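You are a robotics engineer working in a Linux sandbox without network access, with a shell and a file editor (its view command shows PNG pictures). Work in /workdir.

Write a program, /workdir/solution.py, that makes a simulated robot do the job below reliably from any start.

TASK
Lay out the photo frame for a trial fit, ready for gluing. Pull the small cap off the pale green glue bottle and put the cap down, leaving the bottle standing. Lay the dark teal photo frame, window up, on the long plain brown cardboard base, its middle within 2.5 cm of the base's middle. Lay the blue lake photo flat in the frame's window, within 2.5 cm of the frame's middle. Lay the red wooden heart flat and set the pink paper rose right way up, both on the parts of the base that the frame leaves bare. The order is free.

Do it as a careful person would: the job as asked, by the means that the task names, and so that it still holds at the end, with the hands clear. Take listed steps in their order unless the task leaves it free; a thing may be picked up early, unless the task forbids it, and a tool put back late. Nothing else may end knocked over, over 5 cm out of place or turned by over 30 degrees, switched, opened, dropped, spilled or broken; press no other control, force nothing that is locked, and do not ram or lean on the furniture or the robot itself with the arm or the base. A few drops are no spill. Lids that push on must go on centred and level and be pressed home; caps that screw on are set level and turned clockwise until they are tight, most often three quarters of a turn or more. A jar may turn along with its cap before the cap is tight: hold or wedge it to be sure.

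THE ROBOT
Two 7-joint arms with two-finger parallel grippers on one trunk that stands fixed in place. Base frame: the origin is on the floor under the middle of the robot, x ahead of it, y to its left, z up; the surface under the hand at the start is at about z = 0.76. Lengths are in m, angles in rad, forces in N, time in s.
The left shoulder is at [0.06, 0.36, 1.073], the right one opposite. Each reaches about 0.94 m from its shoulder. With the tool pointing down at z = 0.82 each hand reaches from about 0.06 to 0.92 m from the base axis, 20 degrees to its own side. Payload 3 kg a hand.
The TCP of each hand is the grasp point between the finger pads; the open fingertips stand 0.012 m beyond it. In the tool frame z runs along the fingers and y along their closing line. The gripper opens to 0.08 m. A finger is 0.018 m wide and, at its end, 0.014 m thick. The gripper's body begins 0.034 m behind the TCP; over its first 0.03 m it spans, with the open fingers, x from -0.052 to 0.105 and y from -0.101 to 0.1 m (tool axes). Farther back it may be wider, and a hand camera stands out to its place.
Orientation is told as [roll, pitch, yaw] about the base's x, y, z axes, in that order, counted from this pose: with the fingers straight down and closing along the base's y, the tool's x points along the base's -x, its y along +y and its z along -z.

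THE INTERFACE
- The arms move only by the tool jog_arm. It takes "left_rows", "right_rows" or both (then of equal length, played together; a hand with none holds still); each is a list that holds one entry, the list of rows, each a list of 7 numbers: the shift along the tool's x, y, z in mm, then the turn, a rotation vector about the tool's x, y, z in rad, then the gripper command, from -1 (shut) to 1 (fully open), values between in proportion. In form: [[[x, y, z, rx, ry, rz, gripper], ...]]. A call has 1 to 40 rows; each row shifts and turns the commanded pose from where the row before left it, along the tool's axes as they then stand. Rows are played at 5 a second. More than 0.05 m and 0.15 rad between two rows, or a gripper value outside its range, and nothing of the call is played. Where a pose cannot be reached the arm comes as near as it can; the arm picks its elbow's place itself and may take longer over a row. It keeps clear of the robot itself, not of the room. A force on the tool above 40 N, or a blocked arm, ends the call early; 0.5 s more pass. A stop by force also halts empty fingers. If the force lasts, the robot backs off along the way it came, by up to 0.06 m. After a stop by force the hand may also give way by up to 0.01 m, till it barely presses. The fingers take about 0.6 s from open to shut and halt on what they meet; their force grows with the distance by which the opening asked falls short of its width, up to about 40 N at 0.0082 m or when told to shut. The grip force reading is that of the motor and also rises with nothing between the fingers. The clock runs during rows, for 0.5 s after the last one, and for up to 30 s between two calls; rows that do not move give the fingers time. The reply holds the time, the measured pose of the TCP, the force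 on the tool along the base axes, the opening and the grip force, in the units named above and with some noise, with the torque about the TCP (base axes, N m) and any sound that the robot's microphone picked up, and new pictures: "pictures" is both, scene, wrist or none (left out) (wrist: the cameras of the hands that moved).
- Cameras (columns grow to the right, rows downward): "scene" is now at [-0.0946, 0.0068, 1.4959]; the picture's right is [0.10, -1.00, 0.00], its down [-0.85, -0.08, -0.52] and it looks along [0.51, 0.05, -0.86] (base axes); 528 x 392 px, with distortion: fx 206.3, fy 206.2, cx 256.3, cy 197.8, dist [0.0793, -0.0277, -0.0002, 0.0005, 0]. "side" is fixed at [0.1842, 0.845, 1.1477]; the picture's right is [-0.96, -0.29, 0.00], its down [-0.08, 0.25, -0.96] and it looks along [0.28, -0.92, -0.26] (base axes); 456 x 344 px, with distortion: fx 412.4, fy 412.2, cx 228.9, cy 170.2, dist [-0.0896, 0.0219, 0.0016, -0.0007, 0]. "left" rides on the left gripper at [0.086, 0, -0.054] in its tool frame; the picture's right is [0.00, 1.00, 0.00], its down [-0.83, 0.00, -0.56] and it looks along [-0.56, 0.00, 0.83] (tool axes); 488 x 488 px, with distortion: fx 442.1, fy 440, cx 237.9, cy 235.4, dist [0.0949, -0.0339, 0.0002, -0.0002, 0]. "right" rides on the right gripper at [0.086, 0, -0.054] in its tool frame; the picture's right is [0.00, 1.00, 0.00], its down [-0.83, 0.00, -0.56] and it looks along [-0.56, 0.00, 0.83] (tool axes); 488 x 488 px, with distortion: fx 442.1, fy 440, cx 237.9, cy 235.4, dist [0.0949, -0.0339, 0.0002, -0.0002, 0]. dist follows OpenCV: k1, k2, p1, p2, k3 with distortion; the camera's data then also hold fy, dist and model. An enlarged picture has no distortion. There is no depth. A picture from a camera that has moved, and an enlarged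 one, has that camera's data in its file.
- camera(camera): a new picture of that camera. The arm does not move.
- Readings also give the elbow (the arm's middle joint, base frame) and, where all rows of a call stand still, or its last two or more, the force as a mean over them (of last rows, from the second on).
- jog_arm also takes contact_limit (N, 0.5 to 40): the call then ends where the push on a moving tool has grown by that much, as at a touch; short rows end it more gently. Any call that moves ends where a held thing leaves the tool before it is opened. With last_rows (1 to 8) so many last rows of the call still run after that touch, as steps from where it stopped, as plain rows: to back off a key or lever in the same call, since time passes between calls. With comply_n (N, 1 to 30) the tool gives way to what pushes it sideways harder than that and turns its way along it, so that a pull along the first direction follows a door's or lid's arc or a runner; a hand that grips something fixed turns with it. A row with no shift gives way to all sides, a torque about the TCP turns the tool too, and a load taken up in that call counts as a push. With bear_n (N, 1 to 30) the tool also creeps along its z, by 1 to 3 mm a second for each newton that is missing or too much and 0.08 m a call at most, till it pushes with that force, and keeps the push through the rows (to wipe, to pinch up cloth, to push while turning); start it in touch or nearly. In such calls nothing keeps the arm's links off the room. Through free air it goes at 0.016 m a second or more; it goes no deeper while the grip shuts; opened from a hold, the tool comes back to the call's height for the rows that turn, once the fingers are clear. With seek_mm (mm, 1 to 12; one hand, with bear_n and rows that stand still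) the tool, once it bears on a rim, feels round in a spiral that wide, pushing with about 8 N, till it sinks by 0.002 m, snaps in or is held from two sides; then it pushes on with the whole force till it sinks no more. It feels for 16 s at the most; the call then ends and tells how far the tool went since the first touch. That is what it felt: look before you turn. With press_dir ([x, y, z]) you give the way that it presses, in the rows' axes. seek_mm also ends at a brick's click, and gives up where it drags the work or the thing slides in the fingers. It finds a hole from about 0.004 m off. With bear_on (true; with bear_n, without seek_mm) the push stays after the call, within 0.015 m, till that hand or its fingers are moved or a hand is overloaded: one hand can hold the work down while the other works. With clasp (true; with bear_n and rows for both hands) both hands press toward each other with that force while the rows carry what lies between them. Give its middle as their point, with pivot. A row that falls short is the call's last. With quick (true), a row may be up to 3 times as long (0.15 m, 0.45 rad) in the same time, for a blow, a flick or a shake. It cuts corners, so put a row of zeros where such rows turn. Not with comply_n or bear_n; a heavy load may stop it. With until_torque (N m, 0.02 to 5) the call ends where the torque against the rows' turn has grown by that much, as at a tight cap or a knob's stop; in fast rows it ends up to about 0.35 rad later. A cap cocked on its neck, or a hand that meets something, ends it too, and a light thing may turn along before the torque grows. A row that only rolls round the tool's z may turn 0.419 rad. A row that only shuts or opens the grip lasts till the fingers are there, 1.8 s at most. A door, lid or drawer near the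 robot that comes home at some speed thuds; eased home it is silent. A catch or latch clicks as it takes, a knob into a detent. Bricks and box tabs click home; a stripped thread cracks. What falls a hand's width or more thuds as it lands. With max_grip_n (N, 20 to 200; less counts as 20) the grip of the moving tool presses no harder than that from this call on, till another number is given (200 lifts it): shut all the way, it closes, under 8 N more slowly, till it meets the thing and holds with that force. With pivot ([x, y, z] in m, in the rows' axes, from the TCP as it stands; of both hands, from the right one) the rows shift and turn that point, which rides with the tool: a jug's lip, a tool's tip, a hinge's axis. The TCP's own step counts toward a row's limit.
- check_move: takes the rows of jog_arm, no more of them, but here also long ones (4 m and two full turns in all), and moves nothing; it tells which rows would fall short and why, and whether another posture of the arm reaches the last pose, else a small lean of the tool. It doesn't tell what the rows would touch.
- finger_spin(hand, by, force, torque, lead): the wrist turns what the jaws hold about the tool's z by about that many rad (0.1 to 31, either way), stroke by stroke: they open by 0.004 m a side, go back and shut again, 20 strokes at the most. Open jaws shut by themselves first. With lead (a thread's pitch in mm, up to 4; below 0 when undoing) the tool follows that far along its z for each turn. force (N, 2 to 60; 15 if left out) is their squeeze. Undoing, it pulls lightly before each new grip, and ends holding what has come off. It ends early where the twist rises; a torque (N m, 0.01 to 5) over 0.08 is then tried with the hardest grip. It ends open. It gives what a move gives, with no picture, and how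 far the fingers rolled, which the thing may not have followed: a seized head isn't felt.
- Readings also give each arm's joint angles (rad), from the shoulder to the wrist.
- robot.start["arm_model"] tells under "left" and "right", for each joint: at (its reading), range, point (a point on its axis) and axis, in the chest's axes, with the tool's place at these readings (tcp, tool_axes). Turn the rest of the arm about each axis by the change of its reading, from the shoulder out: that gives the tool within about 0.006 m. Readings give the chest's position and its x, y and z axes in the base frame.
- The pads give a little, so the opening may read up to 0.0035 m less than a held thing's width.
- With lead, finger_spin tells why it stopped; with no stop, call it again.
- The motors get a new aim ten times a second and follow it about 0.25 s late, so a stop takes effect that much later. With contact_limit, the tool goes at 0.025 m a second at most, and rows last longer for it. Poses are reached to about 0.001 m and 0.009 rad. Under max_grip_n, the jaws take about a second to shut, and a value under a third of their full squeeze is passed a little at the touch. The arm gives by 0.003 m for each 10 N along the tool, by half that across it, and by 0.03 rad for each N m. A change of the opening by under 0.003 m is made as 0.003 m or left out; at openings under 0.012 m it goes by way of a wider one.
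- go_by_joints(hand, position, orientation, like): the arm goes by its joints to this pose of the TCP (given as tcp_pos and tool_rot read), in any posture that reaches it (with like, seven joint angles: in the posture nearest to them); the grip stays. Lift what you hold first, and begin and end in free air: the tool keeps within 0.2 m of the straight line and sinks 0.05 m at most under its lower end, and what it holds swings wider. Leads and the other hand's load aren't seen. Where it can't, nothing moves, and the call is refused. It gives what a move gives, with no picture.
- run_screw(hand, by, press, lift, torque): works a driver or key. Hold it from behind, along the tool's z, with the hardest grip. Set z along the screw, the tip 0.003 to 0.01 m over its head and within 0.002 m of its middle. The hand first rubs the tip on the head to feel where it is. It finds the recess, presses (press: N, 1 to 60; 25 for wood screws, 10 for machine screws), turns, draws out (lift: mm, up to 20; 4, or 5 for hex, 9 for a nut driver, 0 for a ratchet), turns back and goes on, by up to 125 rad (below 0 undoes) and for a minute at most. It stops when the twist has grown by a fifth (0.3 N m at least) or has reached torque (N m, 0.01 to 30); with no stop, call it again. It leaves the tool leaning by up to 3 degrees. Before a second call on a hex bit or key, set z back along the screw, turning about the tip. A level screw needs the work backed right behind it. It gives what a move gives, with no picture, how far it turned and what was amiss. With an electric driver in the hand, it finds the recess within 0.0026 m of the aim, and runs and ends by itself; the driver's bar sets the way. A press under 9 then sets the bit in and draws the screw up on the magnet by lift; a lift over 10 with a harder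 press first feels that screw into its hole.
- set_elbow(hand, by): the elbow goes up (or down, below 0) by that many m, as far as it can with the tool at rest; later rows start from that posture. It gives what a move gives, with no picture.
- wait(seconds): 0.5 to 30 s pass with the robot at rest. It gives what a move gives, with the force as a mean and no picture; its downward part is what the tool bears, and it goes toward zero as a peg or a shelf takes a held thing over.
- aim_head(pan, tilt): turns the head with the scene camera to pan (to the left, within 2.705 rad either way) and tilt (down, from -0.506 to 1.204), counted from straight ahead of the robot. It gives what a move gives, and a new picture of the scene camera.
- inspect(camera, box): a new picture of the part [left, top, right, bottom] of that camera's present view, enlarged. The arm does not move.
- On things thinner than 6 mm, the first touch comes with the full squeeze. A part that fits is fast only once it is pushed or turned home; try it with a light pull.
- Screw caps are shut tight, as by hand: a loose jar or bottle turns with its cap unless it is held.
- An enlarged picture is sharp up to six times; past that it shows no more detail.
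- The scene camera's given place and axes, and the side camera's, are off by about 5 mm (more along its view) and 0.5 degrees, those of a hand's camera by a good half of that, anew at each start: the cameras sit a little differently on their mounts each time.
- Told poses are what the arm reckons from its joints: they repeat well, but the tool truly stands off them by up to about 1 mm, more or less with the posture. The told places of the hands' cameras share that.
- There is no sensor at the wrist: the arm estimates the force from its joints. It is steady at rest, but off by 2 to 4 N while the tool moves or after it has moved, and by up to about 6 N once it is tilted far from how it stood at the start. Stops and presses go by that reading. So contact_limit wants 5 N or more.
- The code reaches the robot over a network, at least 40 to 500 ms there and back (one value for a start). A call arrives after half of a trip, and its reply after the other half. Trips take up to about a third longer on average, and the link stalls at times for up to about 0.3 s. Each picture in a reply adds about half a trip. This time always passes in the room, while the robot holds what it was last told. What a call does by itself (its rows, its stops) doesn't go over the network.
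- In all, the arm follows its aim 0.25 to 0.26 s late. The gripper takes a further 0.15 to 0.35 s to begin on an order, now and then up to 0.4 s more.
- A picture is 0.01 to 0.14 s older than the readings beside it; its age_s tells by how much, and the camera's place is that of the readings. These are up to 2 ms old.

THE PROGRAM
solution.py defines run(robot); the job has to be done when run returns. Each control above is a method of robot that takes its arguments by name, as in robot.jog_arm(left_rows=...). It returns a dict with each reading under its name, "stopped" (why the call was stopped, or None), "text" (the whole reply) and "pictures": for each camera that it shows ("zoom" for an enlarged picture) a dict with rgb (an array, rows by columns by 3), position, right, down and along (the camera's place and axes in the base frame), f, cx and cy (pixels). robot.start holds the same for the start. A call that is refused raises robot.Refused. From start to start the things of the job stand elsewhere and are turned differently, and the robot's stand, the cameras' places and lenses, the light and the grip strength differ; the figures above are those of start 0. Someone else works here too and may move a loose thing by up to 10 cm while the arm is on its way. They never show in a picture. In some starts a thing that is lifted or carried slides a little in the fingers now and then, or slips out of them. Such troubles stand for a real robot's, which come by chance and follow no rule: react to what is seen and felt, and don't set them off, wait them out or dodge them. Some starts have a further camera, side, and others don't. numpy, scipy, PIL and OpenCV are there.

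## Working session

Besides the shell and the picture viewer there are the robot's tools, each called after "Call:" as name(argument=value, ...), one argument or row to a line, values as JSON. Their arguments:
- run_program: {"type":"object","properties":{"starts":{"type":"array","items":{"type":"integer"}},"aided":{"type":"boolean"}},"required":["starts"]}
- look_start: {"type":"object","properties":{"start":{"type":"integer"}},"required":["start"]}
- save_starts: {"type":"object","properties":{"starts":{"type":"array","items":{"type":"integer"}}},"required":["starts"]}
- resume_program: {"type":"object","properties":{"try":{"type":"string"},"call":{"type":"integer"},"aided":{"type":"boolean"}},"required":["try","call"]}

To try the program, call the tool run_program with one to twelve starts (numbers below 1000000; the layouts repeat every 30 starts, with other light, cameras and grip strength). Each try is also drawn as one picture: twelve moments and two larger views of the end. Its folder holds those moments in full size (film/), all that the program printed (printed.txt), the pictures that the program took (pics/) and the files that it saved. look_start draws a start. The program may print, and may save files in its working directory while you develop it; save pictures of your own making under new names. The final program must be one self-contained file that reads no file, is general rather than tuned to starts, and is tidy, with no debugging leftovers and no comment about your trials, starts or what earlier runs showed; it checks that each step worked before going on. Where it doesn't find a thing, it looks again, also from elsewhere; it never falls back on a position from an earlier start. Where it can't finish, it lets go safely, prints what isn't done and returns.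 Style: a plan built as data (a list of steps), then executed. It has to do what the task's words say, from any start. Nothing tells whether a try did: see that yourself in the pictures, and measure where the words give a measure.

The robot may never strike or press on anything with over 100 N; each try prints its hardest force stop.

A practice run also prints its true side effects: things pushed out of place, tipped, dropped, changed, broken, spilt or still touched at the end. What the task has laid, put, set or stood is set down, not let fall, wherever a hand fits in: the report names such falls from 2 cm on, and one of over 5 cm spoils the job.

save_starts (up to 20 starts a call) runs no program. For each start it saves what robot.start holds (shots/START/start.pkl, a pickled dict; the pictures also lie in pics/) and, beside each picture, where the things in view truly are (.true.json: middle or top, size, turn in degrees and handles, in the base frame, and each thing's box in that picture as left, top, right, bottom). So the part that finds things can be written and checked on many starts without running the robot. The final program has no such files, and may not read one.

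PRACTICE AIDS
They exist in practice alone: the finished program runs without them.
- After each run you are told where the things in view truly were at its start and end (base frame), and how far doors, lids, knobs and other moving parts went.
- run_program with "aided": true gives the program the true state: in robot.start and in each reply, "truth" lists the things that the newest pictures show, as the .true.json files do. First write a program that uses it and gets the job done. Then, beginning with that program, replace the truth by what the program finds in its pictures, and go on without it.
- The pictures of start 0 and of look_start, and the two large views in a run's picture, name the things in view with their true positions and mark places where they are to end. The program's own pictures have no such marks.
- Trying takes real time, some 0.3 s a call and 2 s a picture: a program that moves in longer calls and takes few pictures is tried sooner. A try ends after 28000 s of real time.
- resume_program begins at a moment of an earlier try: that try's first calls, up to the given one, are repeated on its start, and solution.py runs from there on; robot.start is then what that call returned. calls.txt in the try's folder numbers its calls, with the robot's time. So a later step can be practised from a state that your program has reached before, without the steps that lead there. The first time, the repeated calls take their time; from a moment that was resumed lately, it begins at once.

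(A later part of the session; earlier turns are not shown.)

Call:
run_program(
  starts=[0,1,2,3,4,5,6,7,8,9,10,11],
  aided=true,
)

```text
start 0: the program ran to its end; ended at 289 s after 134 calls; force stops 0; side effects: none; picture: runs/020_start0/film.png
truly, at the start (base frame, m): glue bottle middle [0.503, 0.26, 0.824], turned 53.0 degrees; photo frame middle [0.464, 0.041, 0.765], turned -90.0 degrees; cardboard base top [0.54, -0.184, 0.77], turned 87.0 degrees; lake photo middle [0.6, -0.06, 0.761], its own corners [[0.548, -0.034, 0.76], [0.556, -0.098, 0.76], [0.652, -0.086, 0.76], [0.644, -0.023, 0.76]], 100% lying open; wooden heart middle [0.588, -0.29, 0.762], turned -76.0 degrees; cardboard base middle [0.542, -0.185, 0.765], turned 91.0 degrees; rolled paper rose middle [0.339, -0.341, 0.766], turned -109.0 degrees; glue bottle cap middle [0.503, 0.26, 0.88], turned 53.0 degrees; cardboard dress cut-out middle [0.655, 0.235, 0.762], turned -85.0 degrees; cardboard strut middle [0.7, 0.31, 0.762], turned -102.0 degrees; marked backing board middle [0.71, 0.435, 0.762], turned -4.0 degrees; poppies photo middle [0.575, 0.46, 0.762], its own corners [[0.532, 0.499, 0.76], [0.522, 0.436, 0.76], [0.618, 0.421, 0.76], [0.628, 0.484, 0.76]], 100% lying open; glue brush middle [0.816, 0.343, 0.765], turned -86.0 degrees; paint brush middle [0.854, 0.373, 0.765], turned -93.0 degrees; glue pot lid middle [0.915, 0.2, 0.807], turned -90.0 degrees; masking tape roll middle [0.78, -0.25, 0.769], turned -90.0 degrees
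truly, at the end (base frame, m): glue bottle middle [0.501, 0.26, 0.824], turned 53.0 degrees; photo frame middle [0.541, -0.183, 0.775], turned 177.0 degrees; cardboard base top [0.54, -0.184, 0.77], turned 87.0 degrees; lake photo middle [0.54, -0.181, 0.776], its own corners [[0.572, -0.133, 0.774], [0.508, -0.132, 0.774], [0.508, -0.229, 0.774], [0.572, -0.23, 0.774]], 100% lying open; wooden heart middle [0.628, -0.19, 0.772], turned -87.0 degrees; cardboard base middle [0.542, -0.185, 0.765], turned 91.0 degrees; rolled paper rose middle [0.454, -0.176, 0.776], turned -108.0 degrees; poppies photo middle [0.575, 0.46, 0.762], its own corners [[0.532, 0.499, 0.76], [0.522, 0.436, 0.76], [0.618, 0.421, 0.76], [0.628, 0.484, 0.76]], 100% lying open; glue bottle cap middle [0.429, 0.259, 0.771], turned 36.0 degrees
Trying to lay the photo in the window: the right hand did not get there: the held thing left the tool.
All done.

start 1: the program ran to its end; ended at 935 s after 507 calls; force stops 0; side effects: none; picture: runs/020_start1/film.png
truly, at the start (base frame, m): glue bottle middle [0.726, 0.083, 0.824], turned 149.0 degrees; photo frame middle [0.363, -0.037, 0.765], turned -90.0 degrees; cardboard base top [0.503, -0.298, 0.77], turned 174.0 degrees; lake photo middle [0.6, -0.06, 0.761], its own corners [[0.548, -0.034, 0.76], [0.556, -0.098, 0.76], [0.652, -0.086, 0.76], [0.644, -0.023, 0.76]], 100% lying open; wooden heart middle [0.678, -0.354, 0.762], turned -167.0 degrees; cardboard base middle [0.504, -0.296, 0.765], turned 177.0 degrees; rolled paper rose middle [0.412, -0.364, 0.766], turned 61.0 degrees; glue bottle cap middle [0.726, 0.083, 0.88], turned 149.0 degrees; cardboard dress cut-out middle [0.655, 0.235, 0.762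], turned -85.0 degrees; cardboard strut middle [0.7, 0.31, 0.762], turned -102.0 degrees; masking tape roll middle [0.78, -0.25, 0.769], turned -90.0 degrees; green paper sheet middle [0.65, -0.568, 0.762], its own corners [[0.541, -0.423, 0.761], [0.549, -0.718, 0.77], [0.759, -0.711, 0.774], [0.751, -0.417, 0.761]], 100% lying open; glue brush middle [0.816, 0.343, 0.765], turned -86.0 degrees; glue pot lid middle [0.915, 0.2, 0.807], turned -90.0 degrees; marked backing board middle [0.71, 0.435, 0.762], turned -4.0 degrees; poppies photo middle [0.575, 0.46, 0.762], its own corners [[0.532, 0.499, 0.76], [0.522, 0.436, 0.76], [0.618, 0.421, 0.76], [0.628, 0.484, 0.76]], 100% lying open
truly, at the end (base frame, m): glue bottle middle [0.725, 0.082, 0.824], turned 151.0 degrees; photo frame middle [0.505, -0.298, 0.775], turned -98.0 degrees; cardboard base top [0.503, -0.298, 0.77], turned 174.0 degrees; lake photo middle [0.496, -0.207, 0.775], its own corners [[0.551, -0.191, 0.772], [0.532, -0.251, 0.783], [0.44, -0.222, 0.78], [0.459, -0.162, 0.77]], 100% lying open; wooden heart middle [0.68, -0.355, 0.762], turned -160.0 degrees; cardboard base middle [0.504, -0.296, 0.765], turned 177.0 degrees; rolled paper rose middle [0.49, -0.384, 0.776], turned 62.0 degrees; poppies photo middle [0.575, 0.46, 0.762], its own corners [[0.532, 0.499, 0.76], [0.522, 0.436, 0.76], [0.618, 0.421, 0.76], [0.628, 0.484, 0.76]], 100% lying open; glue bottle cap middle [0.452, 0.271, 0.771], turned 113.0 degrees
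truly, parts that move: printer power key slides from 0 (shut) to 2 (open) mm: -0 at the start, -0 to -0 on the way, -0 at the end; printer print key slides from 0 (shut) to 2 (open) mm: -0 at the start, -0 to -0 on the way, -0 at the end
e on the base: no clear way for the right arm.
Trying to lay the frame on the base: no clear way for the right arm.
Trying to lay the frame on the base: no clear way for the right arm.
Trying to lay the frame on the base: no clear way for the right arm.
Trying to lay the frame on the base: no clear way for the right arm.
Trying to lay the heart on the base: no clear way for the right arm.
Trying to lay the heart on the base: no clear way for the right arm.
Trying to lay the heart on the base: no clear way for the right arm.
Trying to lay the heart on the base: no clear way for the right arm.
Trying to lay the heart on the base: no clear way for the right arm.
Trying to lay the heart on the base: no clear way for the right arm.
Trying to set the rose on the base: no clear way for the right arm.
Trying to set the rose on the base: no clear way for the right arm.
Trying to set the rose on the base: no clear way for the right arm.
Trying to set the rose on the base: no clear way for the right arm.
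Trying to set the rose on the base: no clear way for the right arm.
Trying to set the rose on the base: no clear way for the right arm.
Trying to lay the frame on the base: no clear way for the right arm.
Trying to lay the frame on the base: no clear way for the right arm.
Trying to lay the frame on the base: no clear way for the right arm.
Trying to lay the frame on the base: no clear way for the right arm.
Trying to lay the frame on the base: no clear way for the right arm.
Trying to lay the frame on the base: no clear way for the right arm.
Trying to lay the heart on the base: no clear way for the right arm.
Trying to lay the heart on the base: no clear way for the right arm.
Trying to lay the heart on the base: no clear way for the right arm.
Trying to lay the heart on the base: no clear way for the right arm.
Trying to lay the heart on the base: no clear way for the right arm.
Trying to lay the heart on the base: no clear way for the right arm.
Trying to set the rose on the base: no clear way for the right arm.
Trying to set the rose on the base: no clear way for the right arm.
Trying to set the rose on the base: no clear way for the right arm.
Trying to set the rose on the base: no clear way for the right arm.
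Trying to set the rose on the base: no clear way for the right arm.
Trying to set the rose on the base: no clear way for the right arm.
Not done: lay the frame on the base; lay the photo in the window; lay the heart on the base; set the rose on the base.

start 2: the program ran to its end; ended at 762 s after 363 calls; force stops 0; side effects: none; picture: runs/020_start2/film.png
truly, at the start (base frame, m): glue bottle middle [0.859, 0.038, 0.824], turned -29.0 degrees; photo frame middle [0.469, 0.002, 0.765], turned -90.0 degrees; cardboard base top [0.644, -0.196, 0.77], turned -172.0 degrees; lake photo middle [0.75, -0.01, 0.761], its own corners [[0.698, 0.016, 0.76], [0.706, -0.048, 0.76], [0.802, -0.036, 0.76], [0.794, 0.027, 0.76]], 100% lying open; wooden heart middle [0.817, -0.244, 0.762], turned -131.0 degrees; cardboard base middle [0.644, -0.194, 0.765], turned -168.0 degrees; rolled paper rose middle [0.549, -0.397, 0.766], turned 6.0 degrees; glue bottle cap middle [0.859, 0.038, 0.88], turned -29.0 degrees; green paper sheet middle [0.8, -0.518, 0.762], its own corners [[0.691, -0.373, 0.761], [0.699, -0.668, 0.77], [0.909, -0.662, 0.774], [0.901, -0.367, 0.761]], 100% lying open; cardboard dress cut-out middle [0.805, 0.285, 0.762], turned -85.0 degrees
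truly, at the end (base frame, m): glue bottle middle [0.858, 0.04, 0.824], turned -29.0 degrees; photo frame middle [0.647, -0.196, 0.775], turned -83.0 degrees; cardboard base top [0.647, -0.195, 0.77], turned -171.0 degrees; lake photo middle [0.643, -0.199, 0.775], its own corners [[0.591, -0.173, 0.774], [0.598, -0.237, 0.774], [0.695, -0.225, 0.774], [0.687, -0.162, 0.774]], 100% lying open; wooden heart middle [0.635, -0.11, 0.772], turned -69.0 degrees; cardboard base middle [0.647, -0.193, 0.765], turned -168.0 degrees; rolled paper rose middle [0.662, -0.286, 0.776], turned -9.0 degrees; glue bottle cap middle [0.45, 0.269, 0.771], turned -68.0 degrees
truly, parts that move: printer power key slides from 0 (shut) to 2 (open) mm: -0 at the start, -0 to -0 on the way, -0 at the end; printer print key slides from 0 (shut) to 2 (open) mm: -0 at the start, -0 to -0 on the way, -0 at the end; printer lid turns from 0 (shut) to 105 (open) degrees: -0 at the start, -0 to -0 on the way, -0 at the end; glue gun stand turns from 0 (shut) to 95 (open) degrees: 0.2 at the start, 0.2 to 0.2 on the way, 0.2 at the end
Trying to lay the photo in the window: the right hand did not get there: the held thing left the tool.
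Trying to lay the frame on the base: the frame is not in the fingers (opening 0.0000 m).
Trying to lay the frame on the base: the frame is not in the fingers (opening 0.0000 m).
Trying to lay the frame on the base: the frame is not in the fingers (opening 0.0000 m).
Trying to lay the frame on the base: the frame is not in the fingers (opening 0.0000 m).
Trying to lay the frame on the base: the frame is not in the fingers (opening 0.0000 m).
Trying to set the rose on the base: the fingers came down on something at the rose.
Trying to set the rose on the base: the fingers came down on something at the rose.
Trying to set the rose on the base: the fingers came down on something at the rose.
Trying to set the rose on the base: the fingers came down on something at the rose.
Trying to set the rose on the base: the fingers came down on something at the rose.
Trying to set the rose on the base: the fingers came down on something at the rose.
Trying to lay the frame on the base: the frame is not in the fingers (opening 0.0000 m).
All done.

start 3: the program ran to its end; ended at 337 s after 148 calls; force stops 0; side effects: none; picture: runs/020_start3/film.png
truly, at the start (base frame, m): glue bottle middle [0.661, 0.194, 0.824], turned -39.0 degrees; photo frame middle [0.508, -0.033, 0.765], turned -90.0 degrees; cardboard base top [0.63, -0.26, 0.77], turned -4.0 degrees; lake photo middle [0.75, -0.11, 0.761], its own corners [[0.698, -0.084, 0.76], [0.706, -0.148, 0.76], [0.802, -0.136, 0.76], [0.794, -0.073, 0.76]], 100% lying open; wooden heart middle [0.841, -0.278, 0.762], turned 83.0 degrees; cardboard base middle [0.629, -0.262, 0.765], turned 0.0 degrees; rolled paper rose middle [0.594, -0.463, 0.766], turned 120.0 degrees; glue bottle cap middle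 [0.661, 0.194, 0.88], turned -39.0 degrees; cardboard dress cut-out middle [0.805, 0.185, 0.762], turned -85.0 degrees; green paper sheet middle [0.8, -0.618, 0.762], its own corners [[0.691, -0.473, 0.761], [0.699, -0.768, 0.77], [0.909, -0.762, 0.774], [0.901, -0.467, 0.761]], 100% lying open; cardboard strut middle [0.85, 0.26, 0.762], turned -102.0 degrees; poppies photo middle [0.725, 0.41, 0.762], its own corners [[0.682, 0.449, 0.76], [0.672, 0.386, 0.76], [0.768, 0.371, 0.76], [0.778, 0.434, 0.76]], 100% lying open; masking tape roll middle [0.93, -0.3, 0.769], turned -90.0 degrees
truly, at the end (base frame, m): glue bottle middle [0.661, 0.194, 0.824], turned -38.0 degrees; photo frame middle [0.634, -0.259, 0.775], turned -95.0 degrees; cardboard base top [0.63, -0.26, 0.77], turned -4.0 degrees; lake photo middle [0.637, -0.259, 0.776], its own corners [[0.591, -0.224, 0.774], [0.586, -0.287, 0.774], [0.683, -0.295, 0.774], [0.688, -0.231, 0.774]], 100% lying open; wooden heart middle [0.638, -0.173, 0.772], turned 15.0 degrees; cardboard base middle [0.629, -0.262, 0.765], turned 0.0 degrees; rolled paper rose middle [0.623, -0.345, 0.776], turned 121.0 degrees; glue bottle cap middle [0.449, 0.266, 0.771], turned -84.0 degrees
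truly, parts that move: printer power key slides from 0 (shut) to 2 (open) mm: -0 at the start, -0 to -0 on the way, -0 at the end; printer print key slides from 0 (shut) to 2 (open) mm: -0 at the start, -0 to -0 on the way, -0 at the end
Trying to lay the photo in the window: the right hand did not get there: the held thing left the tool.
All done.

start 4: the program ran to its end; ended at 681 s after 387 calls; force stops 0; side effects: base was pushed out of place; picture: runs/020_start4/film.png
truly, at the start (base frame, m): glue bottle middle [0.684, 0.081, 0.824], turned 171.0 degrees; photo frame middle [0.56, 0.103, 0.765], turned -90.0 degrees; cardboard base top [0.683, -0.184, 0.77], turned -146.0 degrees; lake photo middle [0.75, -0.01, 0.761], its own corners [[0.698, 0.016, 0.76], [0.706, -0.048, 0.76], [0.802, -0.036, 0.76], [0.794, 0.027, 0.76]], 100% lying open; wooden heart middle [0.872, -0.288, 0.762], turned -4.0 degrees; cardboard base middle [0.682, -0.182, 0.765], turned -142.0 degrees; rolled paper rose middle [0.517, -0.299, 0.766], turned -150.0 degrees; glue bottle cap middle [0.684, 0.081, 0.88], turned 171.0 degrees; cardboard dress cut-out middle [0.805, 0.285, 0.762], turned -85.0 degrees; poppies photo middle [0.725, 0.51, 0.762], its own corners [[0.682, 0.549, 0.76], [0.672, 0.486, 0.76], [0.768, 0.471, 0.76], [0.778, 0.534, 0.76]], 100% lying open
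truly, at the end (base frame, m): glue bottle middle [0.685, 0.083, 0.824], turned 171.0 degrees; photo frame middle [0.52, -0.176, 0.776], turned -6.0 degrees; cardboard base top [0.563, -0.223, 0.77], turned -139.0 degrees; lake photo middle [0.545, -0.219, 0.786], its own corners [[0.5, -0.199, 0.77], [0.522, -0.256, 0.767], [0.595, -0.231, 0.782], [0.559, -0.186, 0.796]], 83% lying open; wooden heart middle [0.63, -0.289, 0.772], turned -3.0 degrees; cardboard base middle [0.562, -0.222, 0.765], turned -135.0 degrees; rolled paper rose middle [0.456, -0.123, 0.766], turned -166.0 degrees; glue bottle cap middle [0.453, 0.271, 0.771], turned 135.0 degrees
truly, parts that move: printer power key slides from 0 (shut) to 2 (open) mm: -0 at the start, -0 to -0 on the way, -0 at the end
Trying to lay the photo in the window: the right hand did not get there: the held thing left the tool.
Trying to lay the heart on the base: the fingers caught on something at the heart.
Trying to lay the photo in the window: no clear way for the right arm.
Trying to lay the frame on the base: the frame is not in the fingers (opening 0.0000 m).
Trying to lay the frame on the base: the frame is not in the fingers (opening 0.0064 m).
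Trying to lay the frame on the base: the frame is not in the fingers (opening 0.0000 m).
Trying to lay the frame on the base: the frame is not in the fingers (opening 0.0000 m).
Trying to lay the frame on the base: the frame is not in the fingers (opening 0.0018 m).
Trying to set the rose on the base: the fingers came down on something at the rose.
Trying to set the rose on the base: the fingers came down on something at the rose.
Trying to set the rose on the base: the fingers came down on something at the rose.
Trying to set the rose on the base: the fingers came down on something at the rose.
Trying to set the rose on the base: the fingers came down on something at the rose.
Trying to set the rose on the base: the fingers came down on something at the rose.
Not done: lay the frame on the base; lay the photo in the window; set the rose on the base.

start 5: the program ran to its end; ended at 722 s after 447 calls; force stops 0; side effects: glue bottle tipped; glue bottle was pushed out of place; picture: runs/020_start5/film.png
truly, at the start (base frame, m): glue bottle middle [0.687, 0.16, 0.824], turned 105.0 degrees; photo frame middle [0.513, -0.051, 0.765], turned -90.0 degrees; cardboard base top [0.71, -0.234, 0.77], turned -75.0 degrees; lake photo middle [0.8, -0.06, 0.761], its own corners [[0.748, -0.034, 0.76], [0.756, -0.098, 0.76], [0.852, -0.086, 0.76], [0.844, -0.022, 0.76]], 100% lying open; wooden heart middle [0.831, -0.379, 0.762], turned -63.0 degrees; cardboard base middle [0.708, -0.234, 0.765], turned -71.0 degrees; rolled paper rose middle [0.538, -0.293, 0.766], turned 153.0 degrees; glue bottle cap middle [0.687, 0.16, 0.88], turned 105.0 degrees; cardboard dress cut-out middle [0.855, 0.235, 0.762], turned -85.0 degrees
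truly, at the end (base frame, m): glue bottle middle [0.722, 0.134, 0.779], turned 55.0 degrees; photo frame middle [0.712, -0.237, 0.775], turned -167.0 degrees; cardboard base top [0.71, -0.235, 0.77], turned -75.0 degrees; lake photo middle [0.711, -0.236, 0.775], its own corners [[0.732, -0.182, 0.774], [0.669, -0.196, 0.774], [0.691, -0.29, 0.774], [0.753, -0.276, 0.774]], 100% lying open; wooden heart middle [0.795, -0.215, 0.772], turned -118.0 degrees; cardboard base middle [0.708, -0.235, 0.765], turned -71.0 degrees; rolled paper rose middle [0.627, -0.256, 0.776], turned 154.0 degrees
truly, parts that move: printer power key slides from 0 (shut) to 2 (open) mm: -0 at the start, -0 to -0 on the way, -0 at the end; printer print key slides from 0 (shut) to 2 (open) mm: -0 at the start, -0 to -0 on the way, -0 at the end
Trying to set the rose on the base: the right hand did not get there: the held thing left the tool.
Trying to stand the bottle back in its place: the bottle does not show where it was stood.
Trying to stand the bottle back in its place: the bottle was not found.
Trying to stand the bottle back in its place: the bottle was not found.
Trying to stand the bottle back in its place: the bottle was not found.
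Trying to stand the bottle back in its place: the bottle was not found.
Trying to stand the bottle back in its place: the bottle was not found.
Trying to stand the bottle back in its place: the bottle was not found.
Trying to stand the bottle back in its place: the bottle is no longer where it was seen.
Trying to stand the bottle back in its place: the bottle is no longer where it was seen.
Trying to stand the bottle back in its place: the bottle is no longer where it was seen.
Trying to stand the bottle back in its place: the bottle is no longer where it was seen.
Trying to stand the bottle back in its place: the bottle is no longer where it was seen.
Not done: stand the bottle back in its place.

start 6: the program ran to its end; ended at 286 s after 141 calls; force stops 0; side effects: none; picture: runs/020_start6/film.png
truly, at the start (base frame, m): glue bottle middle [0.759, 0.309, 0.824], turned -31.0 degrees; photo frame middle [0.507, -0.017, 0.765], turned -90.0 degrees; cardboard base top [0.68, -0.21, 0.77], turned -4.0 degrees; lake photo middle [0.8, -0.06, 0.761], its own corners [[0.748, -0.034, 0.76], [0.756, -0.098, 0.76], [0.852, -0.086, 0.76], [0.844, -0.023, 0.76]], 100% lying open; wooden heart middle [0.853, -0.257, 0.762], turned 104.0 degrees; cardboard base middle [0.679, -0.212, 0.765], turned 0.0 degrees; rolled paper rose middle [0.584, -0.239, 0.766], turned 56.0 degrees; glue bottle cap middle [0.759, 0.309, 0.88], turned -31.0 degrees; cardboard dress cut-out middle [0.855, 0.235, 0.762], turned -85.0 degrees; poppies photo middle [0.775, 0.46, 0.762], its own corners [[0.732, 0.499, 0.76], [0.722, 0.436, 0.76], [0.818, 0.421, 0.76], [0.828, 0.484, 0.76]], 100% lying open
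truly, at the end (base frame, m): glue bottle middle [0.759, 0.31, 0.824], turned -30.0 degrees; photo frame middle [0.68, -0.216, 0.775], turned -95.0 degrees; cardboard base top [0.68, -0.21, 0.77], turned -4.0 degrees; lake photo middle [0.684, -0.217, 0.775], its own corners [[0.639, -0.181, 0.774], [0.633, -0.244, 0.774], [0.729, -0.254, 0.774], [0.735, -0.19, 0.774]], 100% lying open; wooden heart middle [0.69, -0.122, 0.772], turned 126.0 degrees; cardboard base middle [0.679, -0.212, 0.765], turned 0.0 degrees; rolled paper rose middle [0.673, -0.297, 0.776], turned 53.0 degrees
truly, parts that move: printer print key slides from 0 (shut) to 2 (open) mm: -0 at the start, -0 to -0 on the way, -0 at the end; printer power key slides from 0 (shut) to 2 (open) mm: -0 at the start, -0 to -0 on the way, -0 at the end
Trying to lay the heart on the base: the right hand did not get there: the held thing left the tool.
All done.

start 7: the program ran to its end; ended at 322 s after 145 calls; force stops 0; side effects: none; picture: runs/020_start7/film.png
truly, at the start (base frame, m): glue bottle middle [0.712, 0.216, 0.824], turned -69.0 degrees; photo frame middle [0.509, -0.041, 0.765], turned -90.0 degrees; cardboard base top [0.689, -0.205, 0.77], turned 102.0 degrees; lake photo middle [0.8, -0.06, 0.761], its own corners [[0.748, -0.034, 0.76], [0.756, -0.098, 0.76], [0.852, -0.086, 0.76], [0.844, -0.023, 0.76]], 100% lying open; wooden heart middle [0.804, -0.369, 0.762], turned -102.0 degrees; cardboard base middle [0.691, -0.205, 0.765], turned 106.0 degrees; rolled paper rose middle [0.498, -0.252, 0.766], turned -163.0 degrees; glue bottle cap middle [0.712, 0.216, 0.88], turned -69.0 degrees; cardboard dress cut-out middle [0.855, 0.235, 0.762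], turned -85.0 degrees; cardboard strut middle [0.9, 0.31, 0.762], turned -102.0 degrees; poppies photo middle [0.775, 0.46, 0.762], its own corners [[0.732, 0.499, 0.76], [0.722, 0.436, 0.76], [0.818, 0.421, 0.76], [0.828, 0.484, 0.76]], 100% lying open
truly, at the end (base frame, m): glue bottle middle [0.706, 0.219, 0.824], turned -69.0 degrees; photo frame middle [0.688, -0.205, 0.775], turned -169.0 degrees; cardboard base top [0.689, -0.205, 0.77], turned 102.0 degrees; lake photo middle [0.69, -0.208, 0.776], its own corners [[0.711, -0.154, 0.774], [0.648, -0.167, 0.774], [0.668, -0.262, 0.774], [0.731, -0.249, 0.774]], 100% lying open; wooden heart middle [0.771, -0.191, 0.772], turned -49.0 degrees; cardboard base middle [0.691, -0.205, 0.765], turned 106.0 degrees; rolled paper rose middle [0.605, -0.221, 0.776], turned -163.0 degrees
truly, parts that move: printer power key slides from 0 (shut) to 2 (open) mm: -0 at the start, -0 to -0 on the way, -0 at the end; printer print key slides from 0 (shut) to 2 (open) mm: -0 at the start, -0 to -0 on the way, -0 at the end
Trying to lay the frame on the base: the right hand did not get there: the held thing left the tool.
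All done.

start 8: the program ran to its end; ended at 301 s after 156 calls; force stops 0; side effects: none; picture: runs/020_start8/film.png
truly, at the start (base frame, m): glue bottle middle [0.783, 0.173, 0.824], turned 68.0 degrees; photo frame middle [0.459, 0.106, 0.765], turned -90.0 degrees; cardboard base top [0.573, -0.179, 0.77], turned -102.0 degrees; lake photo middle [0.65, -0.01, 0.761], its own corners [[0.598, 0.016, 0.76], [0.606, -0.048, 0.76], [0.702, -0.036, 0.76], [0.694, 0.027, 0.76]], 100% lying open; wooden heart middle [0.744, -0.303, 0.762], turned 156.0 degrees; cardboard base middle [0.571, -0.178, 0.765], turned -99.0 degrees; rolled paper rose middle [0.503, -0.311, 0.766], turned -60.0 degrees; glue bottle cap middle [0.783, 0.173, 0.88], turned 68.0 degrees; masking tape roll middle [0.83, -0.2, 0.769], turned -90.0 degrees; cardboard dress cut-out middle [0.705, 0.285, 0.762], turned -85.0 degrees; cardboard strut middle [0.75, 0.36, 0.762], turned -102.0 degrees
truly, at the end (base frame, m): glue bottle middle [0.782, 0.175, 0.824], turned 68.0 degrees; photo frame middle [0.573, -0.178, 0.775], turned -14.0 degrees; cardboard base top [0.573, -0.179, 0.77], turned -102.0 degrees; lake photo middle [0.572, -0.18, 0.775], its own corners [[0.615, -0.141, 0.774], [0.553, -0.126, 0.774], [0.53, -0.22, 0.774], [0.592, -0.235, 0.774]], 100% lying open; wooden heart middle [0.658, -0.196, 0.772], turned 98.0 degrees; cardboard base middle [0.571, -0.178, 0.765], turned -99.0 degrees; rolled paper rose middle [0.486, -0.159, 0.776], turned -74.0 degrees; glue bottle cap middle [0.451, 0.267, 0.771], turned -4.0 degrees; poppies photo middle [0.625, 0.51, 0.762], its own corners [[0.582, 0.549, 0.76], [0.572, 0.486, 0.76], [0.668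, 0.471, 0.76], [0.678, 0.534, 0.76]], 100% lying open
truly, parts that move: printer power key slides from 0 (shut) to 2 (open) mm: -0 at the start, -0 to -0 on the way, -0 at the end; printer print key slides from 0 (shut) to 2 (open) mm: -0 at the start, -0 to -0 on the way, -0 at the end
Trying to hold the bottle: the left hand did not get there: the held thing left the tool.
All done.

start 9: the program ran to its end; ended at 260 s after 126 calls; force stops 0; side effects: none; picture: runs/020_start9/film.png
truly, at the start (base frame, m): glue bottle middle [0.801, 0.102, 0.824], turned 27.0 degrees; photo frame middle [0.608, -0.005, 0.765], turned -90.0 degrees; cardboard base top [0.63, -0.21, 0.77], turned -4.0 degrees; lake photo middle [0.75, -0.06, 0.761], its own corners [[0.698, -0.034, 0.76], [0.706, -0.098, 0.76], [0.802, -0.086, 0.76], [0.794, -0.023, 0.76]], 100% lying open; wooden heart middle [0.775, -0.251, 0.762], turned 133.0 degrees; cardboard base middle [0.629, -0.212, 0.765], turned 0.0 degrees; rolled paper rose middle [0.516, -0.382, 0.766], turned -10.0 degrees; glue bottle cap middle [0.801, 0.102, 0.88], turned 27.0 degrees; cardboard dress cut-out middle [0.805, 0.235, 0.762], turned -85.0 degrees; cardboard strut middle [0.85, 0.31, 0.762], turned -102.0 degrees
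truly, at the end (base frame, m): glue bottle middle [0.802, 0.102, 0.824], turned 27.0 degrees; photo frame middle [0.63, -0.21, 0.775], turned -95.0 degrees; cardboard base top [0.63, -0.21, 0.77], turned -4.0 degrees; lake photo middle [0.633, -0.211, 0.776], its own corners [[0.588, -0.175, 0.774], [0.582, -0.239, 0.774], [0.679, -0.247, 0.774], [0.684, -0.183, 0.774]], 100% lying open; wooden heart middle [0.64, -0.122, 0.772], turned 141.0 degrees; cardboard base middle [0.629, -0.212, 0.765], turned 0.0 degrees; rolled paper rose middle [0.623, -0.296, 0.776], turned -12.0 degrees; glue bottle cap middle [0.453, 0.269, 0.771], turned -14.0 degrees
truly, parts that move: printer print key slides from 0 (shut) to 2 (open) mm: -0 at the start, -0 to -0 on the way, -0 at the end; printer power key slides from 0 (shut) to 2 (open) mm: -0 at the start, -0 to -0 on the way, -0 at the end
Trying to pull the cap off and put it down: the right hand did not get there: the held thing left the tool.
All done.

start 10: the program ran to its end; ended at 295 s after 147 calls; force stops 0; side effects: none; picture: runs/020_start10/film.png
truly, at the start (base frame, m): glue bottle middle [0.75, 0.106, 0.824], turned 121.0 degrees; photo frame middle [0.431, -0.006, 0.765], turned -90.0 degrees; cardboard base top [0.63, -0.26, 0.77], turned -4.0 degrees; lake photo middle [0.75, -0.11, 0.761], its own corners [[0.698, -0.084, 0.76], [0.706, -0.148, 0.76], [0.802, -0.136, 0.76], [0.794, -0.073, 0.76]], 100% lying open; wooden heart middle [0.743, -0.282, 0.762], turned 86.0 degrees; cardboard base middle [0.629, -0.262, 0.765], turned 0.0 degrees; rolled paper rose middle [0.581, -0.418, 0.766], turned 37.0 degrees; glue bottle cap middle [0.75, 0.106, 0.88], turned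 121.0 degrees; cardboard dress cut-out middle [0.805, 0.185, 0.762], turned -85.0 degrees; poppies photo middle [0.725, 0.41, 0.762], its own corners [[0.682, 0.449, 0.76], [0.672, 0.386, 0.76], [0.768, 0.371, 0.76], [0.778, 0.434, 0.76]], 100% lying open; cardboard strut middle [0.85, 0.26, 0.762], turned -102.0 degrees
truly, at the end (base frame, m): glue bottle middle [0.754, 0.107, 0.824], turned 122.0 degrees; photo frame middle [0.635, -0.254, 0.775], turned -96.0 degrees; cardboard base top [0.63, -0.26, 0.77], turned -4.0 degrees; lake photo middle [0.638, -0.254, 0.776], its own corners [[0.593, -0.217, 0.774], [0.587, -0.281, 0.774], [0.683, -0.29, 0.774], [0.689, -0.227, 0.774]], 100% lying open; wooden heart middle [0.636, -0.175, 0.772], turned 13.0 degrees; cardboard base middle [0.629, -0.262, 0.765], turned 0.0 degrees; rolled paper rose middle [0.622, -0.344, 0.776], turned 66.0 degrees; glue bottle cap middle [0.433, 0.251, 0.771], turned 82.0 degrees
truly, parts that move: printer power key slides from 0 (shut) to 2 (open) mm: -0 at the start, -0 to -0 on the way, -0 at the end; printer print key slides from 0 (shut) to 2 (open) mm: -0 at the start, -0 to -0 on the way, -0 at the end
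Trying to pull the cap off and put it down: the cap is not in the fingers (opening 0.0000 m).
Trying to lay the frame on the base: the right hand did not get there: stopped in row 24 (right hand): the held thing left the tool; the commanded pose is now the measured one.
Trying to set the rose on the base: the right hand did not get there: the held thing left the tool.
All done.

start 11: the program ran to its end; ended at 330 s after 149 calls; force stops 0; side effects: none; picture: runs/020_start11/film.png
truly, at the start (base frame, m): glue bottle middle [0.828, -0.009, 0.824], turned 152.0 degrees; photo frame middle [0.412, 0.051, 0.765], turned -90.0 degrees; cardboard base top [0.58, -0.21, 0.77], turned -4.0 degrees; lake photo middle [0.7, -0.06, 0.761], its own corners [[0.648, -0.034, 0.76], [0.656, -0.098, 0.76], [0.752, -0.086, 0.76], [0.744, -0.023, 0.76]], 100% lying open; wooden heart middle [0.799, -0.239, 0.762], turned 125.0 degrees; cardboard base middle [0.579, -0.212, 0.765], turned 0.0 degrees; rolled paper rose middle [0.483, -0.359, 0.766], turned -59.0 degrees; masking tape roll middle [0.88, -0.25, 0.769], turned -90.0 degrees; cardboard dress cut-out middle [0.755, 0.235, 0.762], turned -85.0 degrees; glue bottle cap middle [0.828, -0.009, 0.88], turned 152.0 degrees; green paper sheet middle [0.75, -0.568, 0.762], its own corners [[0.641, -0.423, 0.761], [0.649, -0.718, 0.77], [0.859, -0.712, 0.774], [0.851, -0.417, 0.761]], 100% lying open; cardboard strut middle [0.8, 0.31, 0.762], turned -102.0 degrees; poppies photo middle [0.675, 0.46, 0.762], its own corners [[0.632, 0.499, 0.76], [0.622, 0.436, 0.76], [0.718, 0.421, 0.76], [0.728, 0.484, 0.76]], 100% lying open
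truly, at the end (base frame, m): glue bottle middle [0.828, -0.009, 0.824], turned 152.0 degrees; photo frame middle [0.581, -0.21, 0.775], turned -95.0 degrees; cardboard base top [0.58, -0.21, 0.77], turned -4.0 degrees; lake photo middle [0.584, -0.211, 0.775], its own corners [[0.537, -0.175, 0.774], [0.533, -0.239, 0.774], [0.63, -0.246, 0.774], [0.634, -0.182, 0.774]], 100% lying open; wooden heart middle [0.585, -0.124, 0.772], turned -175.0 degrees; cardboard base middle [0.579, -0.212, 0.765], turned 0.0 degrees; rolled paper rose middle [0.574, -0.297, 0.776], turned -58.0 degrees; glue bottle cap middle [0.448, 0.269, 0.771], turned 113.0 degrees
truly, parts that move: printer power key slides from 0 (shut) to 2 (open) mm: -0 at the start, -0 to -0 on the way, -0 at the end; printer print key slides from 0 (shut) to 2 (open) mm: -0 at the start, -0 to -0 on the way, -0 at the end; printer lid turns from 0 (shut) to 105 (open) degrees: -0 at the start, -0 to -0 on the way, -0 at the end
Trying to lay the photo in the window: the right hand did not get there: the held thing left the tool.
All done.
```

```bash
cd /workdir; grep -E ' (jog|go_) l |bottle' runs/020_start5/log.txt | cut -c1-150 | head -34; for s in 7 8 10; do echo == $s; grep -E ' (jog|go_) l |bottle' runs/020_start$s/log.txt | cut -c1-130 | sed -n '9,$p' | head -40; done
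```

```text
  2 t=4.4 jog l n=9 p=[0.4196, 0.4494, 1.1503] F=[2.0, -0.1, 0.4] op=0.08 
 survey bottle 0.75 [0.6679 0.161  0.76  ] 0.0 err [-19.1   1.    0. ] -0.0
STEP hold the bottle 14
  15 t=26.8 jog l n=18 p=[0.5978, 0.255, 0.9565] F=[-0.3, -0.3, 2.1] op=0.08 
 see 16 bottle 0.80 [0.6851 0.1624 0.76  ] 0.0 err [-1.9  2.4  0. ] -0.0 
  17 t=29.6 jog l n=9 p=[0.6323, 0.2206, 0.8375] F=[-0.2, -1.8, 2.1] op=0.08 
 see 18 bottle 0.71 [0.6851 0.1626 0.76  ] 0.0 err [-1.9  2.6  0. ] -0.0 
  19 t=31.1 jog l n=3 p=[0.6576, 0.1921, 0.8331] F=[-1.4, -0.1, 2.1] op=0.08 
 see 20 bottle 0.81 [0.6859 0.161  0.76  ] 0.0 err [-1.1  1.   0. ] -0.0 
  21 t=34.2 jog l n=11 p=[0.6853, 0.1619, 0.8282] F=[-0.7, -0.5, 1.5] op=0.08 
  22 t=37.0 jog l n=4 p=[0.6852, 0.162, 0.8283] F=[-0.5, -0.5, 1.7] op=0.0378 
  23 t=42.2 jog l n=22 p=[0.5046, 0.2998, 0.8427] F=[2.5, -3.4, 5.6] op=0.0374 
  24 t=43.6 jog l n=12 p=[0.5041, 0.3003, 0.8426] F=[-0.2, -2.0, 3.1] op=0.0374 stopped in row 4 (left hand): the force on the tool changed by as much
  25 t=44.4 jog l n=1 p=[0.5045, 0.3002, 0.8455] F=[1.1, -1.6, 1.5] op=0.0374 
  26 t=46.0 jog l n=14 p=[0.5044, 0.2997, 0.8423] F=[-0.2, -0.9, 2.8] op=0.0374 stopped in row 5 (left hand): the force on the tool changed by as much
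  27 t=47.0 jog l n=1 p=[0.5047, 0.2999, 0.8435] F=[0.3, -0.8, 1.4] op=0.0374 
 see 31 bottle 0.72 [0.5038 0.2872 0.76  ] 0.0 err [-1.2 -0.8  0. ] 0.0 
  32 t=57.4 jog l n=2 p=[0.5049, 0.2998, 0.8432] F=[-0.6, -0.7, 2.2] op=0.0554 
 see 33 bottle 0.72 [0.5068 0.287  0.76  ] 0.0 err [-0.2 -1.   0. ] 0.0 
  34 t=59.1 jog l n=4 p=[0.5065, 0.2872, 0.829] F=[-0.1, -1.2, 2.2] op=0.0554 
  35 t=61.3 jog l n=4 p=[0.5061, 0.2871, 0.8288] F=[-0.3, -2.0, 1.5] op=0.0377 
 see 36 bottle 0.71 [0.506  0.2871 0.76  ] 0.0 err [ 0.  -0.9  0. ] 0.0 
STEP stand the bottle back in its place 146
  147 t=286.2 jog l n=22 p=[0.6849, 0.1616, 0.8418] F=[-1.0, -0.9, 2.3] op=0.0381 
  148 t=287.7 jog l n=11 p=[0.6857, 0.1618, 0.8417] F=[-0.3, -1.0, 2.1] op=0.0381 stopped in row 5 (left hand): the force on the tool changed by as mu
  149 t=288.7 jog l n=2 p=[0.6854, 0.1619, 0.8447] F=[-0.6, -1.8, 0.4] op=0.0381 
  150 t=290.6 jog l n=13 p=[0.6857, 0.1617, 0.8418] F=[-0.2, -1.6, 1.1] op=0.0381 stopped in row 6 (left hand): the force on the tool changed by as mu
  151 t=291.4 jog l n=1 p=[0.6848, 0.1626, 0.8416] F=[0.2, -2.3, 1.2] op=0.0381 
  152 t=293.0 jog l n=2 p=[0.6852, 0.1628, 0.842] F=[-0.4, -1.5, 1.5] op=0.0798 
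  153 t=295.0 jog l n=7 p=[0.6309, 0.2206, 0.8503] F=[0.1, -1.8, 1.4] op=0.0798 
 see 154 bottle 0.19 NONE 
PRINT Trying to stand the bottle back in its place: the bottle does not show where it was stood.
  155 t=298.5 jog l n=13 p=[0.5903, 0.2649, 0.9699] F=[0.2, -2.8, 0.5] op=0.0798 
  156 t=303.1 jog l n=19 p=[0.4196, 0.4485, 1.1509] F=[0.4, -0.6, -0.5] op=0.0798 
== 7
 see 20 bottle 0.84 [0.7097 0.2163 0.76  ] 0.0 err [-2.3  0.3  0. ] -0.0 
  21 t=39.0 jog l n=11 p=[0.709, 0.2163, 0.8293] F=[2.6, -0.3, -2.7] op=0.08 
  22 t=42.2 jog l n=4 p=[0.709, 0.2165, 0.8295] F=[2.0, -0.6, -2.3] op=0.0378 
  23 t=47.4 jog l n=22 p=[0.503, 0.2999, 0.8417] F=[2.2, 1.2, 0.2] op=0.0378 
  24 t=50.6 jog l n=11 p=[0.5037, 0.3, 0.8325] F=[2.3, 2.0, 0.2] op=0.0378 stopped in row 11 (left hand): the force on the tool ch
  25 t=51.6 jog l n=1 p=[0.5037, 0.3003, 0.8332] F=[2.1, 1.2, -1.0] op=0.0378 
 see 29 bottle 0.78 [0.5039 0.295  0.76  ] 0.0 err [-0.1 -3.   0. ] 0.0 
STEP stand the bottle back in its place 131
  132 t=297.5 jog l n=20 p=[0.7085, 0.2164, 0.8414] F=[-0.1, 1.2, -1.8] op=0.0376 
  133 t=299.1 jog l n=11 p=[0.7084, 0.2164, 0.8414] F=[0.0, 1.2, -1.8] op=0.0376 stopped in row 4 (left hand): the force on the to
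  134 t=300.1 jog l n=1 p=[0.7084, 0.2165, 0.8442] F=[-0.6, 1.0, -4.8] op=0.0376 
  135 t=302.0 jog l n=13 p=[0.7087, 0.2164, 0.8414] F=[0.4, 1.0, 0.1] op=0.0376 stopped in row 5 (left hand): the force on the too
  136 t=303.0 jog l n=1 p=[0.7086, 0.2165, 0.8419] F=[0.3, -0.6, -1.2] op=0.0376 
  137 t=305.1 jog l n=2 p=[0.7088, 0.2163, 0.8421] F=[0.3, -0.7, -0.3] op=0.08 
  138 t=307.3 jog l n=7 p=[0.6505, 0.27, 0.8498] F=[-0.6, 1.1, -1.9] op=0.08 
 see 139 bottle 0.68 [0.7049 0.2176 0.76  ] 0.0 err [-1.1 -1.4  0. ] -0.0 
  140 t=312.4 jog l n=19 p=[0.4202, 0.4497, 1.1509] F=[0.5, -1.3, 1.1] op=0.08 
== 8
 see 20 bottle 0.99 [0.7812 0.1731 0.76  ] 0.0 err [-1.8  0.1  0. ] 0.0 
  21 t=33.7 jog l n=10 p=[0.7804, 0.1737, 0.8299] F=[2.6, 2.2, -1.3] op=0.0799 
  22 t=36.6 jog l n=4 p=[0.7804, 0.1738, 0.8301] F=[2.3, 2.2, -1.3] op=0.0376 
  23 t=40.0 jog l n=14 p=[0.6417, 0.2372, 0.8416] F=[2.1, 1.7, -2.5] op=0.0376 
CHAOS ('bottle', 0.5, [0, 0, 0])
  24 t=41.4 jog l n=2 p=[0.6417, 0.2374, 0.8414] F=[2.1, 1.7, -1.2] op=0.0677 
  25 t=43.9 jog l n=4 p=[0.6416, 0.2374, 0.8414] F=[2.1, 1.9, -1.2] op=0.0376 
PRINT Trying to hold the bottle: the left hand did not get there: the held thing left the tool.
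  26 t=45.3 jog l n=4 p=[0.6416, 0.2374, 0.8414] F=[2.1, 1.7, -1.2] op=0.0376 
  27 t=46.7 jog l n=40 p=[0.6416, 0.2374, 0.8414] F=[2.4, 1.7, -1.0] op=0.0376 stopped in row 4 (left hand): the force on the tool
  28 t=47.8 jog l n=2 p=[0.6417, 0.2376, 0.8445] F=[1.3, 1.7, -3.7] op=0.0376 
  29 t=49.5 jog l n=40 p=[0.6413, 0.2375, 0.8415] F=[0.8, 0.8, -1.1] op=0.0376 stopped in row 5 (left hand): the force on the tool
  30 t=50.2 jog l n=1 p=[0.6412, 0.2374, 0.8421] F=[1.0, 0.8, -2.7] op=0.0374 
  31 t=51.6 jog l n=2 p=[0.6413, 0.2373, 0.8422] F=[0.9, 0.8, -1.7] op=0.0799 
  32 t=54.9 jog l n=13 p=[0.6187, 0.2926, 0.97] F=[1.0, -0.1, -3.9] op=0.0799 
  36 t=63.5 jog l n=17 p=[0.4195, 0.4515, 1.1488] F=[1.6, -2.5, -0.7] op=0.0799 
 survey bottle 0.71 [0.6347 0.2308 0.76  ] 0.0 err [-7.3 -5.2  0. ] 0.0
  42 t=69.8 jog l n=19 p=[0.5421, 0.3151, 0.9578] F=[1.6, 0.2, -0.6] op=0.0799 
 see 43 bottle 0.75 [0.6385 0.2364 0.76  ] 0.0 err [-3.5  0.4  0. ] 0.0 
  44 t=72.4 jog l n=9 p=[0.5799, 0.289, 0.8376] F=[1.8, 1.1, -1.9] op=0.0799 
 see 45 bottle 0.80 [0.6366 0.2397 0.76  ] 0.0 err [-5.4  3.7  0. ] 0.0 
  46 t=73.8 jog l n=3 p=[0.6096, 0.2633, 0.833] F=[-0.1, 0.9, -0.8] op=0.0799 
 see 47 bottle 0.97 [0.6393 0.2366 0.76  ] 0.0 err [-2.7  0.6  0. ] 0.0 
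  48 t=76.6 jog l n=10 p=[0.6382, 0.2358, 0.8288] F=[2.8, 3.0, -1.1] op=0.0799 
  49 t=79.6 jog l n=4 p=[0.6384, 0.2359, 0.8289] F=[3.0, 3.0, -1.0] op=0.038 
  50 t=84.7 jog l n=23 p=[0.5035, 0.3009, 0.8411] F=[2.2, -1.1, -4.0] op=0.038 
  51 t=87.3 jog l n=10 p=[0.5036, 0.3, 0.8289] F=[1.1, -0.7, -3.0] op=0.038 
 see 54 bottle 0.76 [0.5033 0.2965 0.76  ] 0.0 err [ 0.3 -0.5  0. ] -0.0 
STEP stand the bottle back in its place 145
  146 t=281.9 jog l n=29 p=[0.7797, 0.1734, 0.8421] F=[2.8, 1.0, -2.2] op=0.0376 
  147 t=285.4 jog l n=11 p=[0.7796, 0.1761, 0.8287] F=[1.7, 0.2, -0.8] op=0.0376 
  148 t=287.0 jog l n=2 p=[0.7795, 0.1761, 0.8287] F=[1.6, 0.3, -0.2] op=0.0799 
  149 t=289.1 jog l n=7 p=[0.705, 0.2016, 0.8364] F=[1.8, 0.2, -1.9] op=0.0799 
 see 150 bottle 0.63 [0.7792 0.1756 0.76  ] 0.0 err [-2.8  0.6  0. ] 0.0 
  151 t=294.1 jog l n=21 p=[0.4199, 0.4506, 1.1494] F=[0.0, 0.6, 0.0] op=0.0799 
== 10
 see 20 bottle 0.66 [0.7552 0.1017 0.76  ] 0.0 err [ 5.2 -4.3  0. ] -0.0 
  21 t=36.4 jog l n=10 p=[0.7522, 0.1055, 0.8292] F=[-2.8, 0.7, -2.2] op=0.0799 
  22 t=39.4 jog l n=4 p=[0.7522, 0.1054, 0.8294] F=[-2.7, 0.5, -2.3] op=0.0376 
  23 t=46.0 jog l n=30 p=[0.4981, 0.3007, 0.8426] F=[-2.1, -0.1, -1.5] op=0.038 
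  24 t=47.3 jog l n=12 p=[0.4983, 0.3007, 0.8426] F=[-2.1, -0.4, -0.5] op=0.038 stopped in row 3 (left hand): the force on the too
  25 t=48.3 jog l n=2 p=[0.4992, 0.3007, 0.8461] F=[-1.7, -0.1, -2.2] op=0.038 
  26 t=50.1 jog l n=15 p=[0.4982, 0.3006, 0.8431] F=[-1.2, -0.2, -1.4] op=0.038 stopped in row 6 (left hand): the force on the too
  27 t=50.9 jog l n=1 p=[0.4981, 0.3006, 0.8431] F=[-1.5, -0.3, -1.3] op=0.038 
 see 31 bottle 0.74 [0.4946 0.2927 0.76  ] 0.0 err [-4.4 -0.3  1. ] 0.0 
  32 t=61.0 jog l n=2 p=[0.498, 0.3004, 0.8436] F=[-1.0, -0.2, -1.3] op=0.0548 
 see 33 bottle 0.73 [0.5033 0.2893 0.76  ] 0.0 err [-1.7 -0.7  0. ] 0.0 
  34 t=62.7 jog l n=4 p=[0.504, 0.2892, 0.8291] F=[-1.2, -0.6, -0.6] op=0.0548 
  35 t=65.3 jog l n=4 p=[0.504, 0.2894, 0.8292] F=[-1.2, -0.7, -0.6] op=0.0376 
 see 36 bottle 0.73 [0.5028 0.2893 0.76  ] 0.0 err [-1.2 -0.7  0. ] 0.0 
STEP stand the bottle back in its place 136
  137 t=275.6 jog l n=28 p=[0.7515, 0.104, 0.8415] F=[-3.1, -0.8, -3.3] op=0.0376 
  138 t=278.4 jog l n=11 p=[0.7545, 0.1056, 0.8297] F=[-3.0, 0.6, -3.0] op=0.0376 
  139 t=280.3 jog l n=2 p=[0.7546, 0.1062, 0.8298] F=[-3.4, 0.6, -2.0] op=0.0795 
  140 t=282.4 jog l n=7 p=[0.7026, 0.167, 0.8389] F=[-3.3, 0.4, -1.8] op=0.0795 
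 see 141 bottle 0.50 [0.7622 0.1005 0.76  ] 0.0 err [ 8.2 -6.5  0. ] -0.0 
  142 t=287.0 jog l n=18 p=[0.4198, 0.4497, 1.1488] F=[-0.8, -1.1, 0.0] op=0.0795 
```

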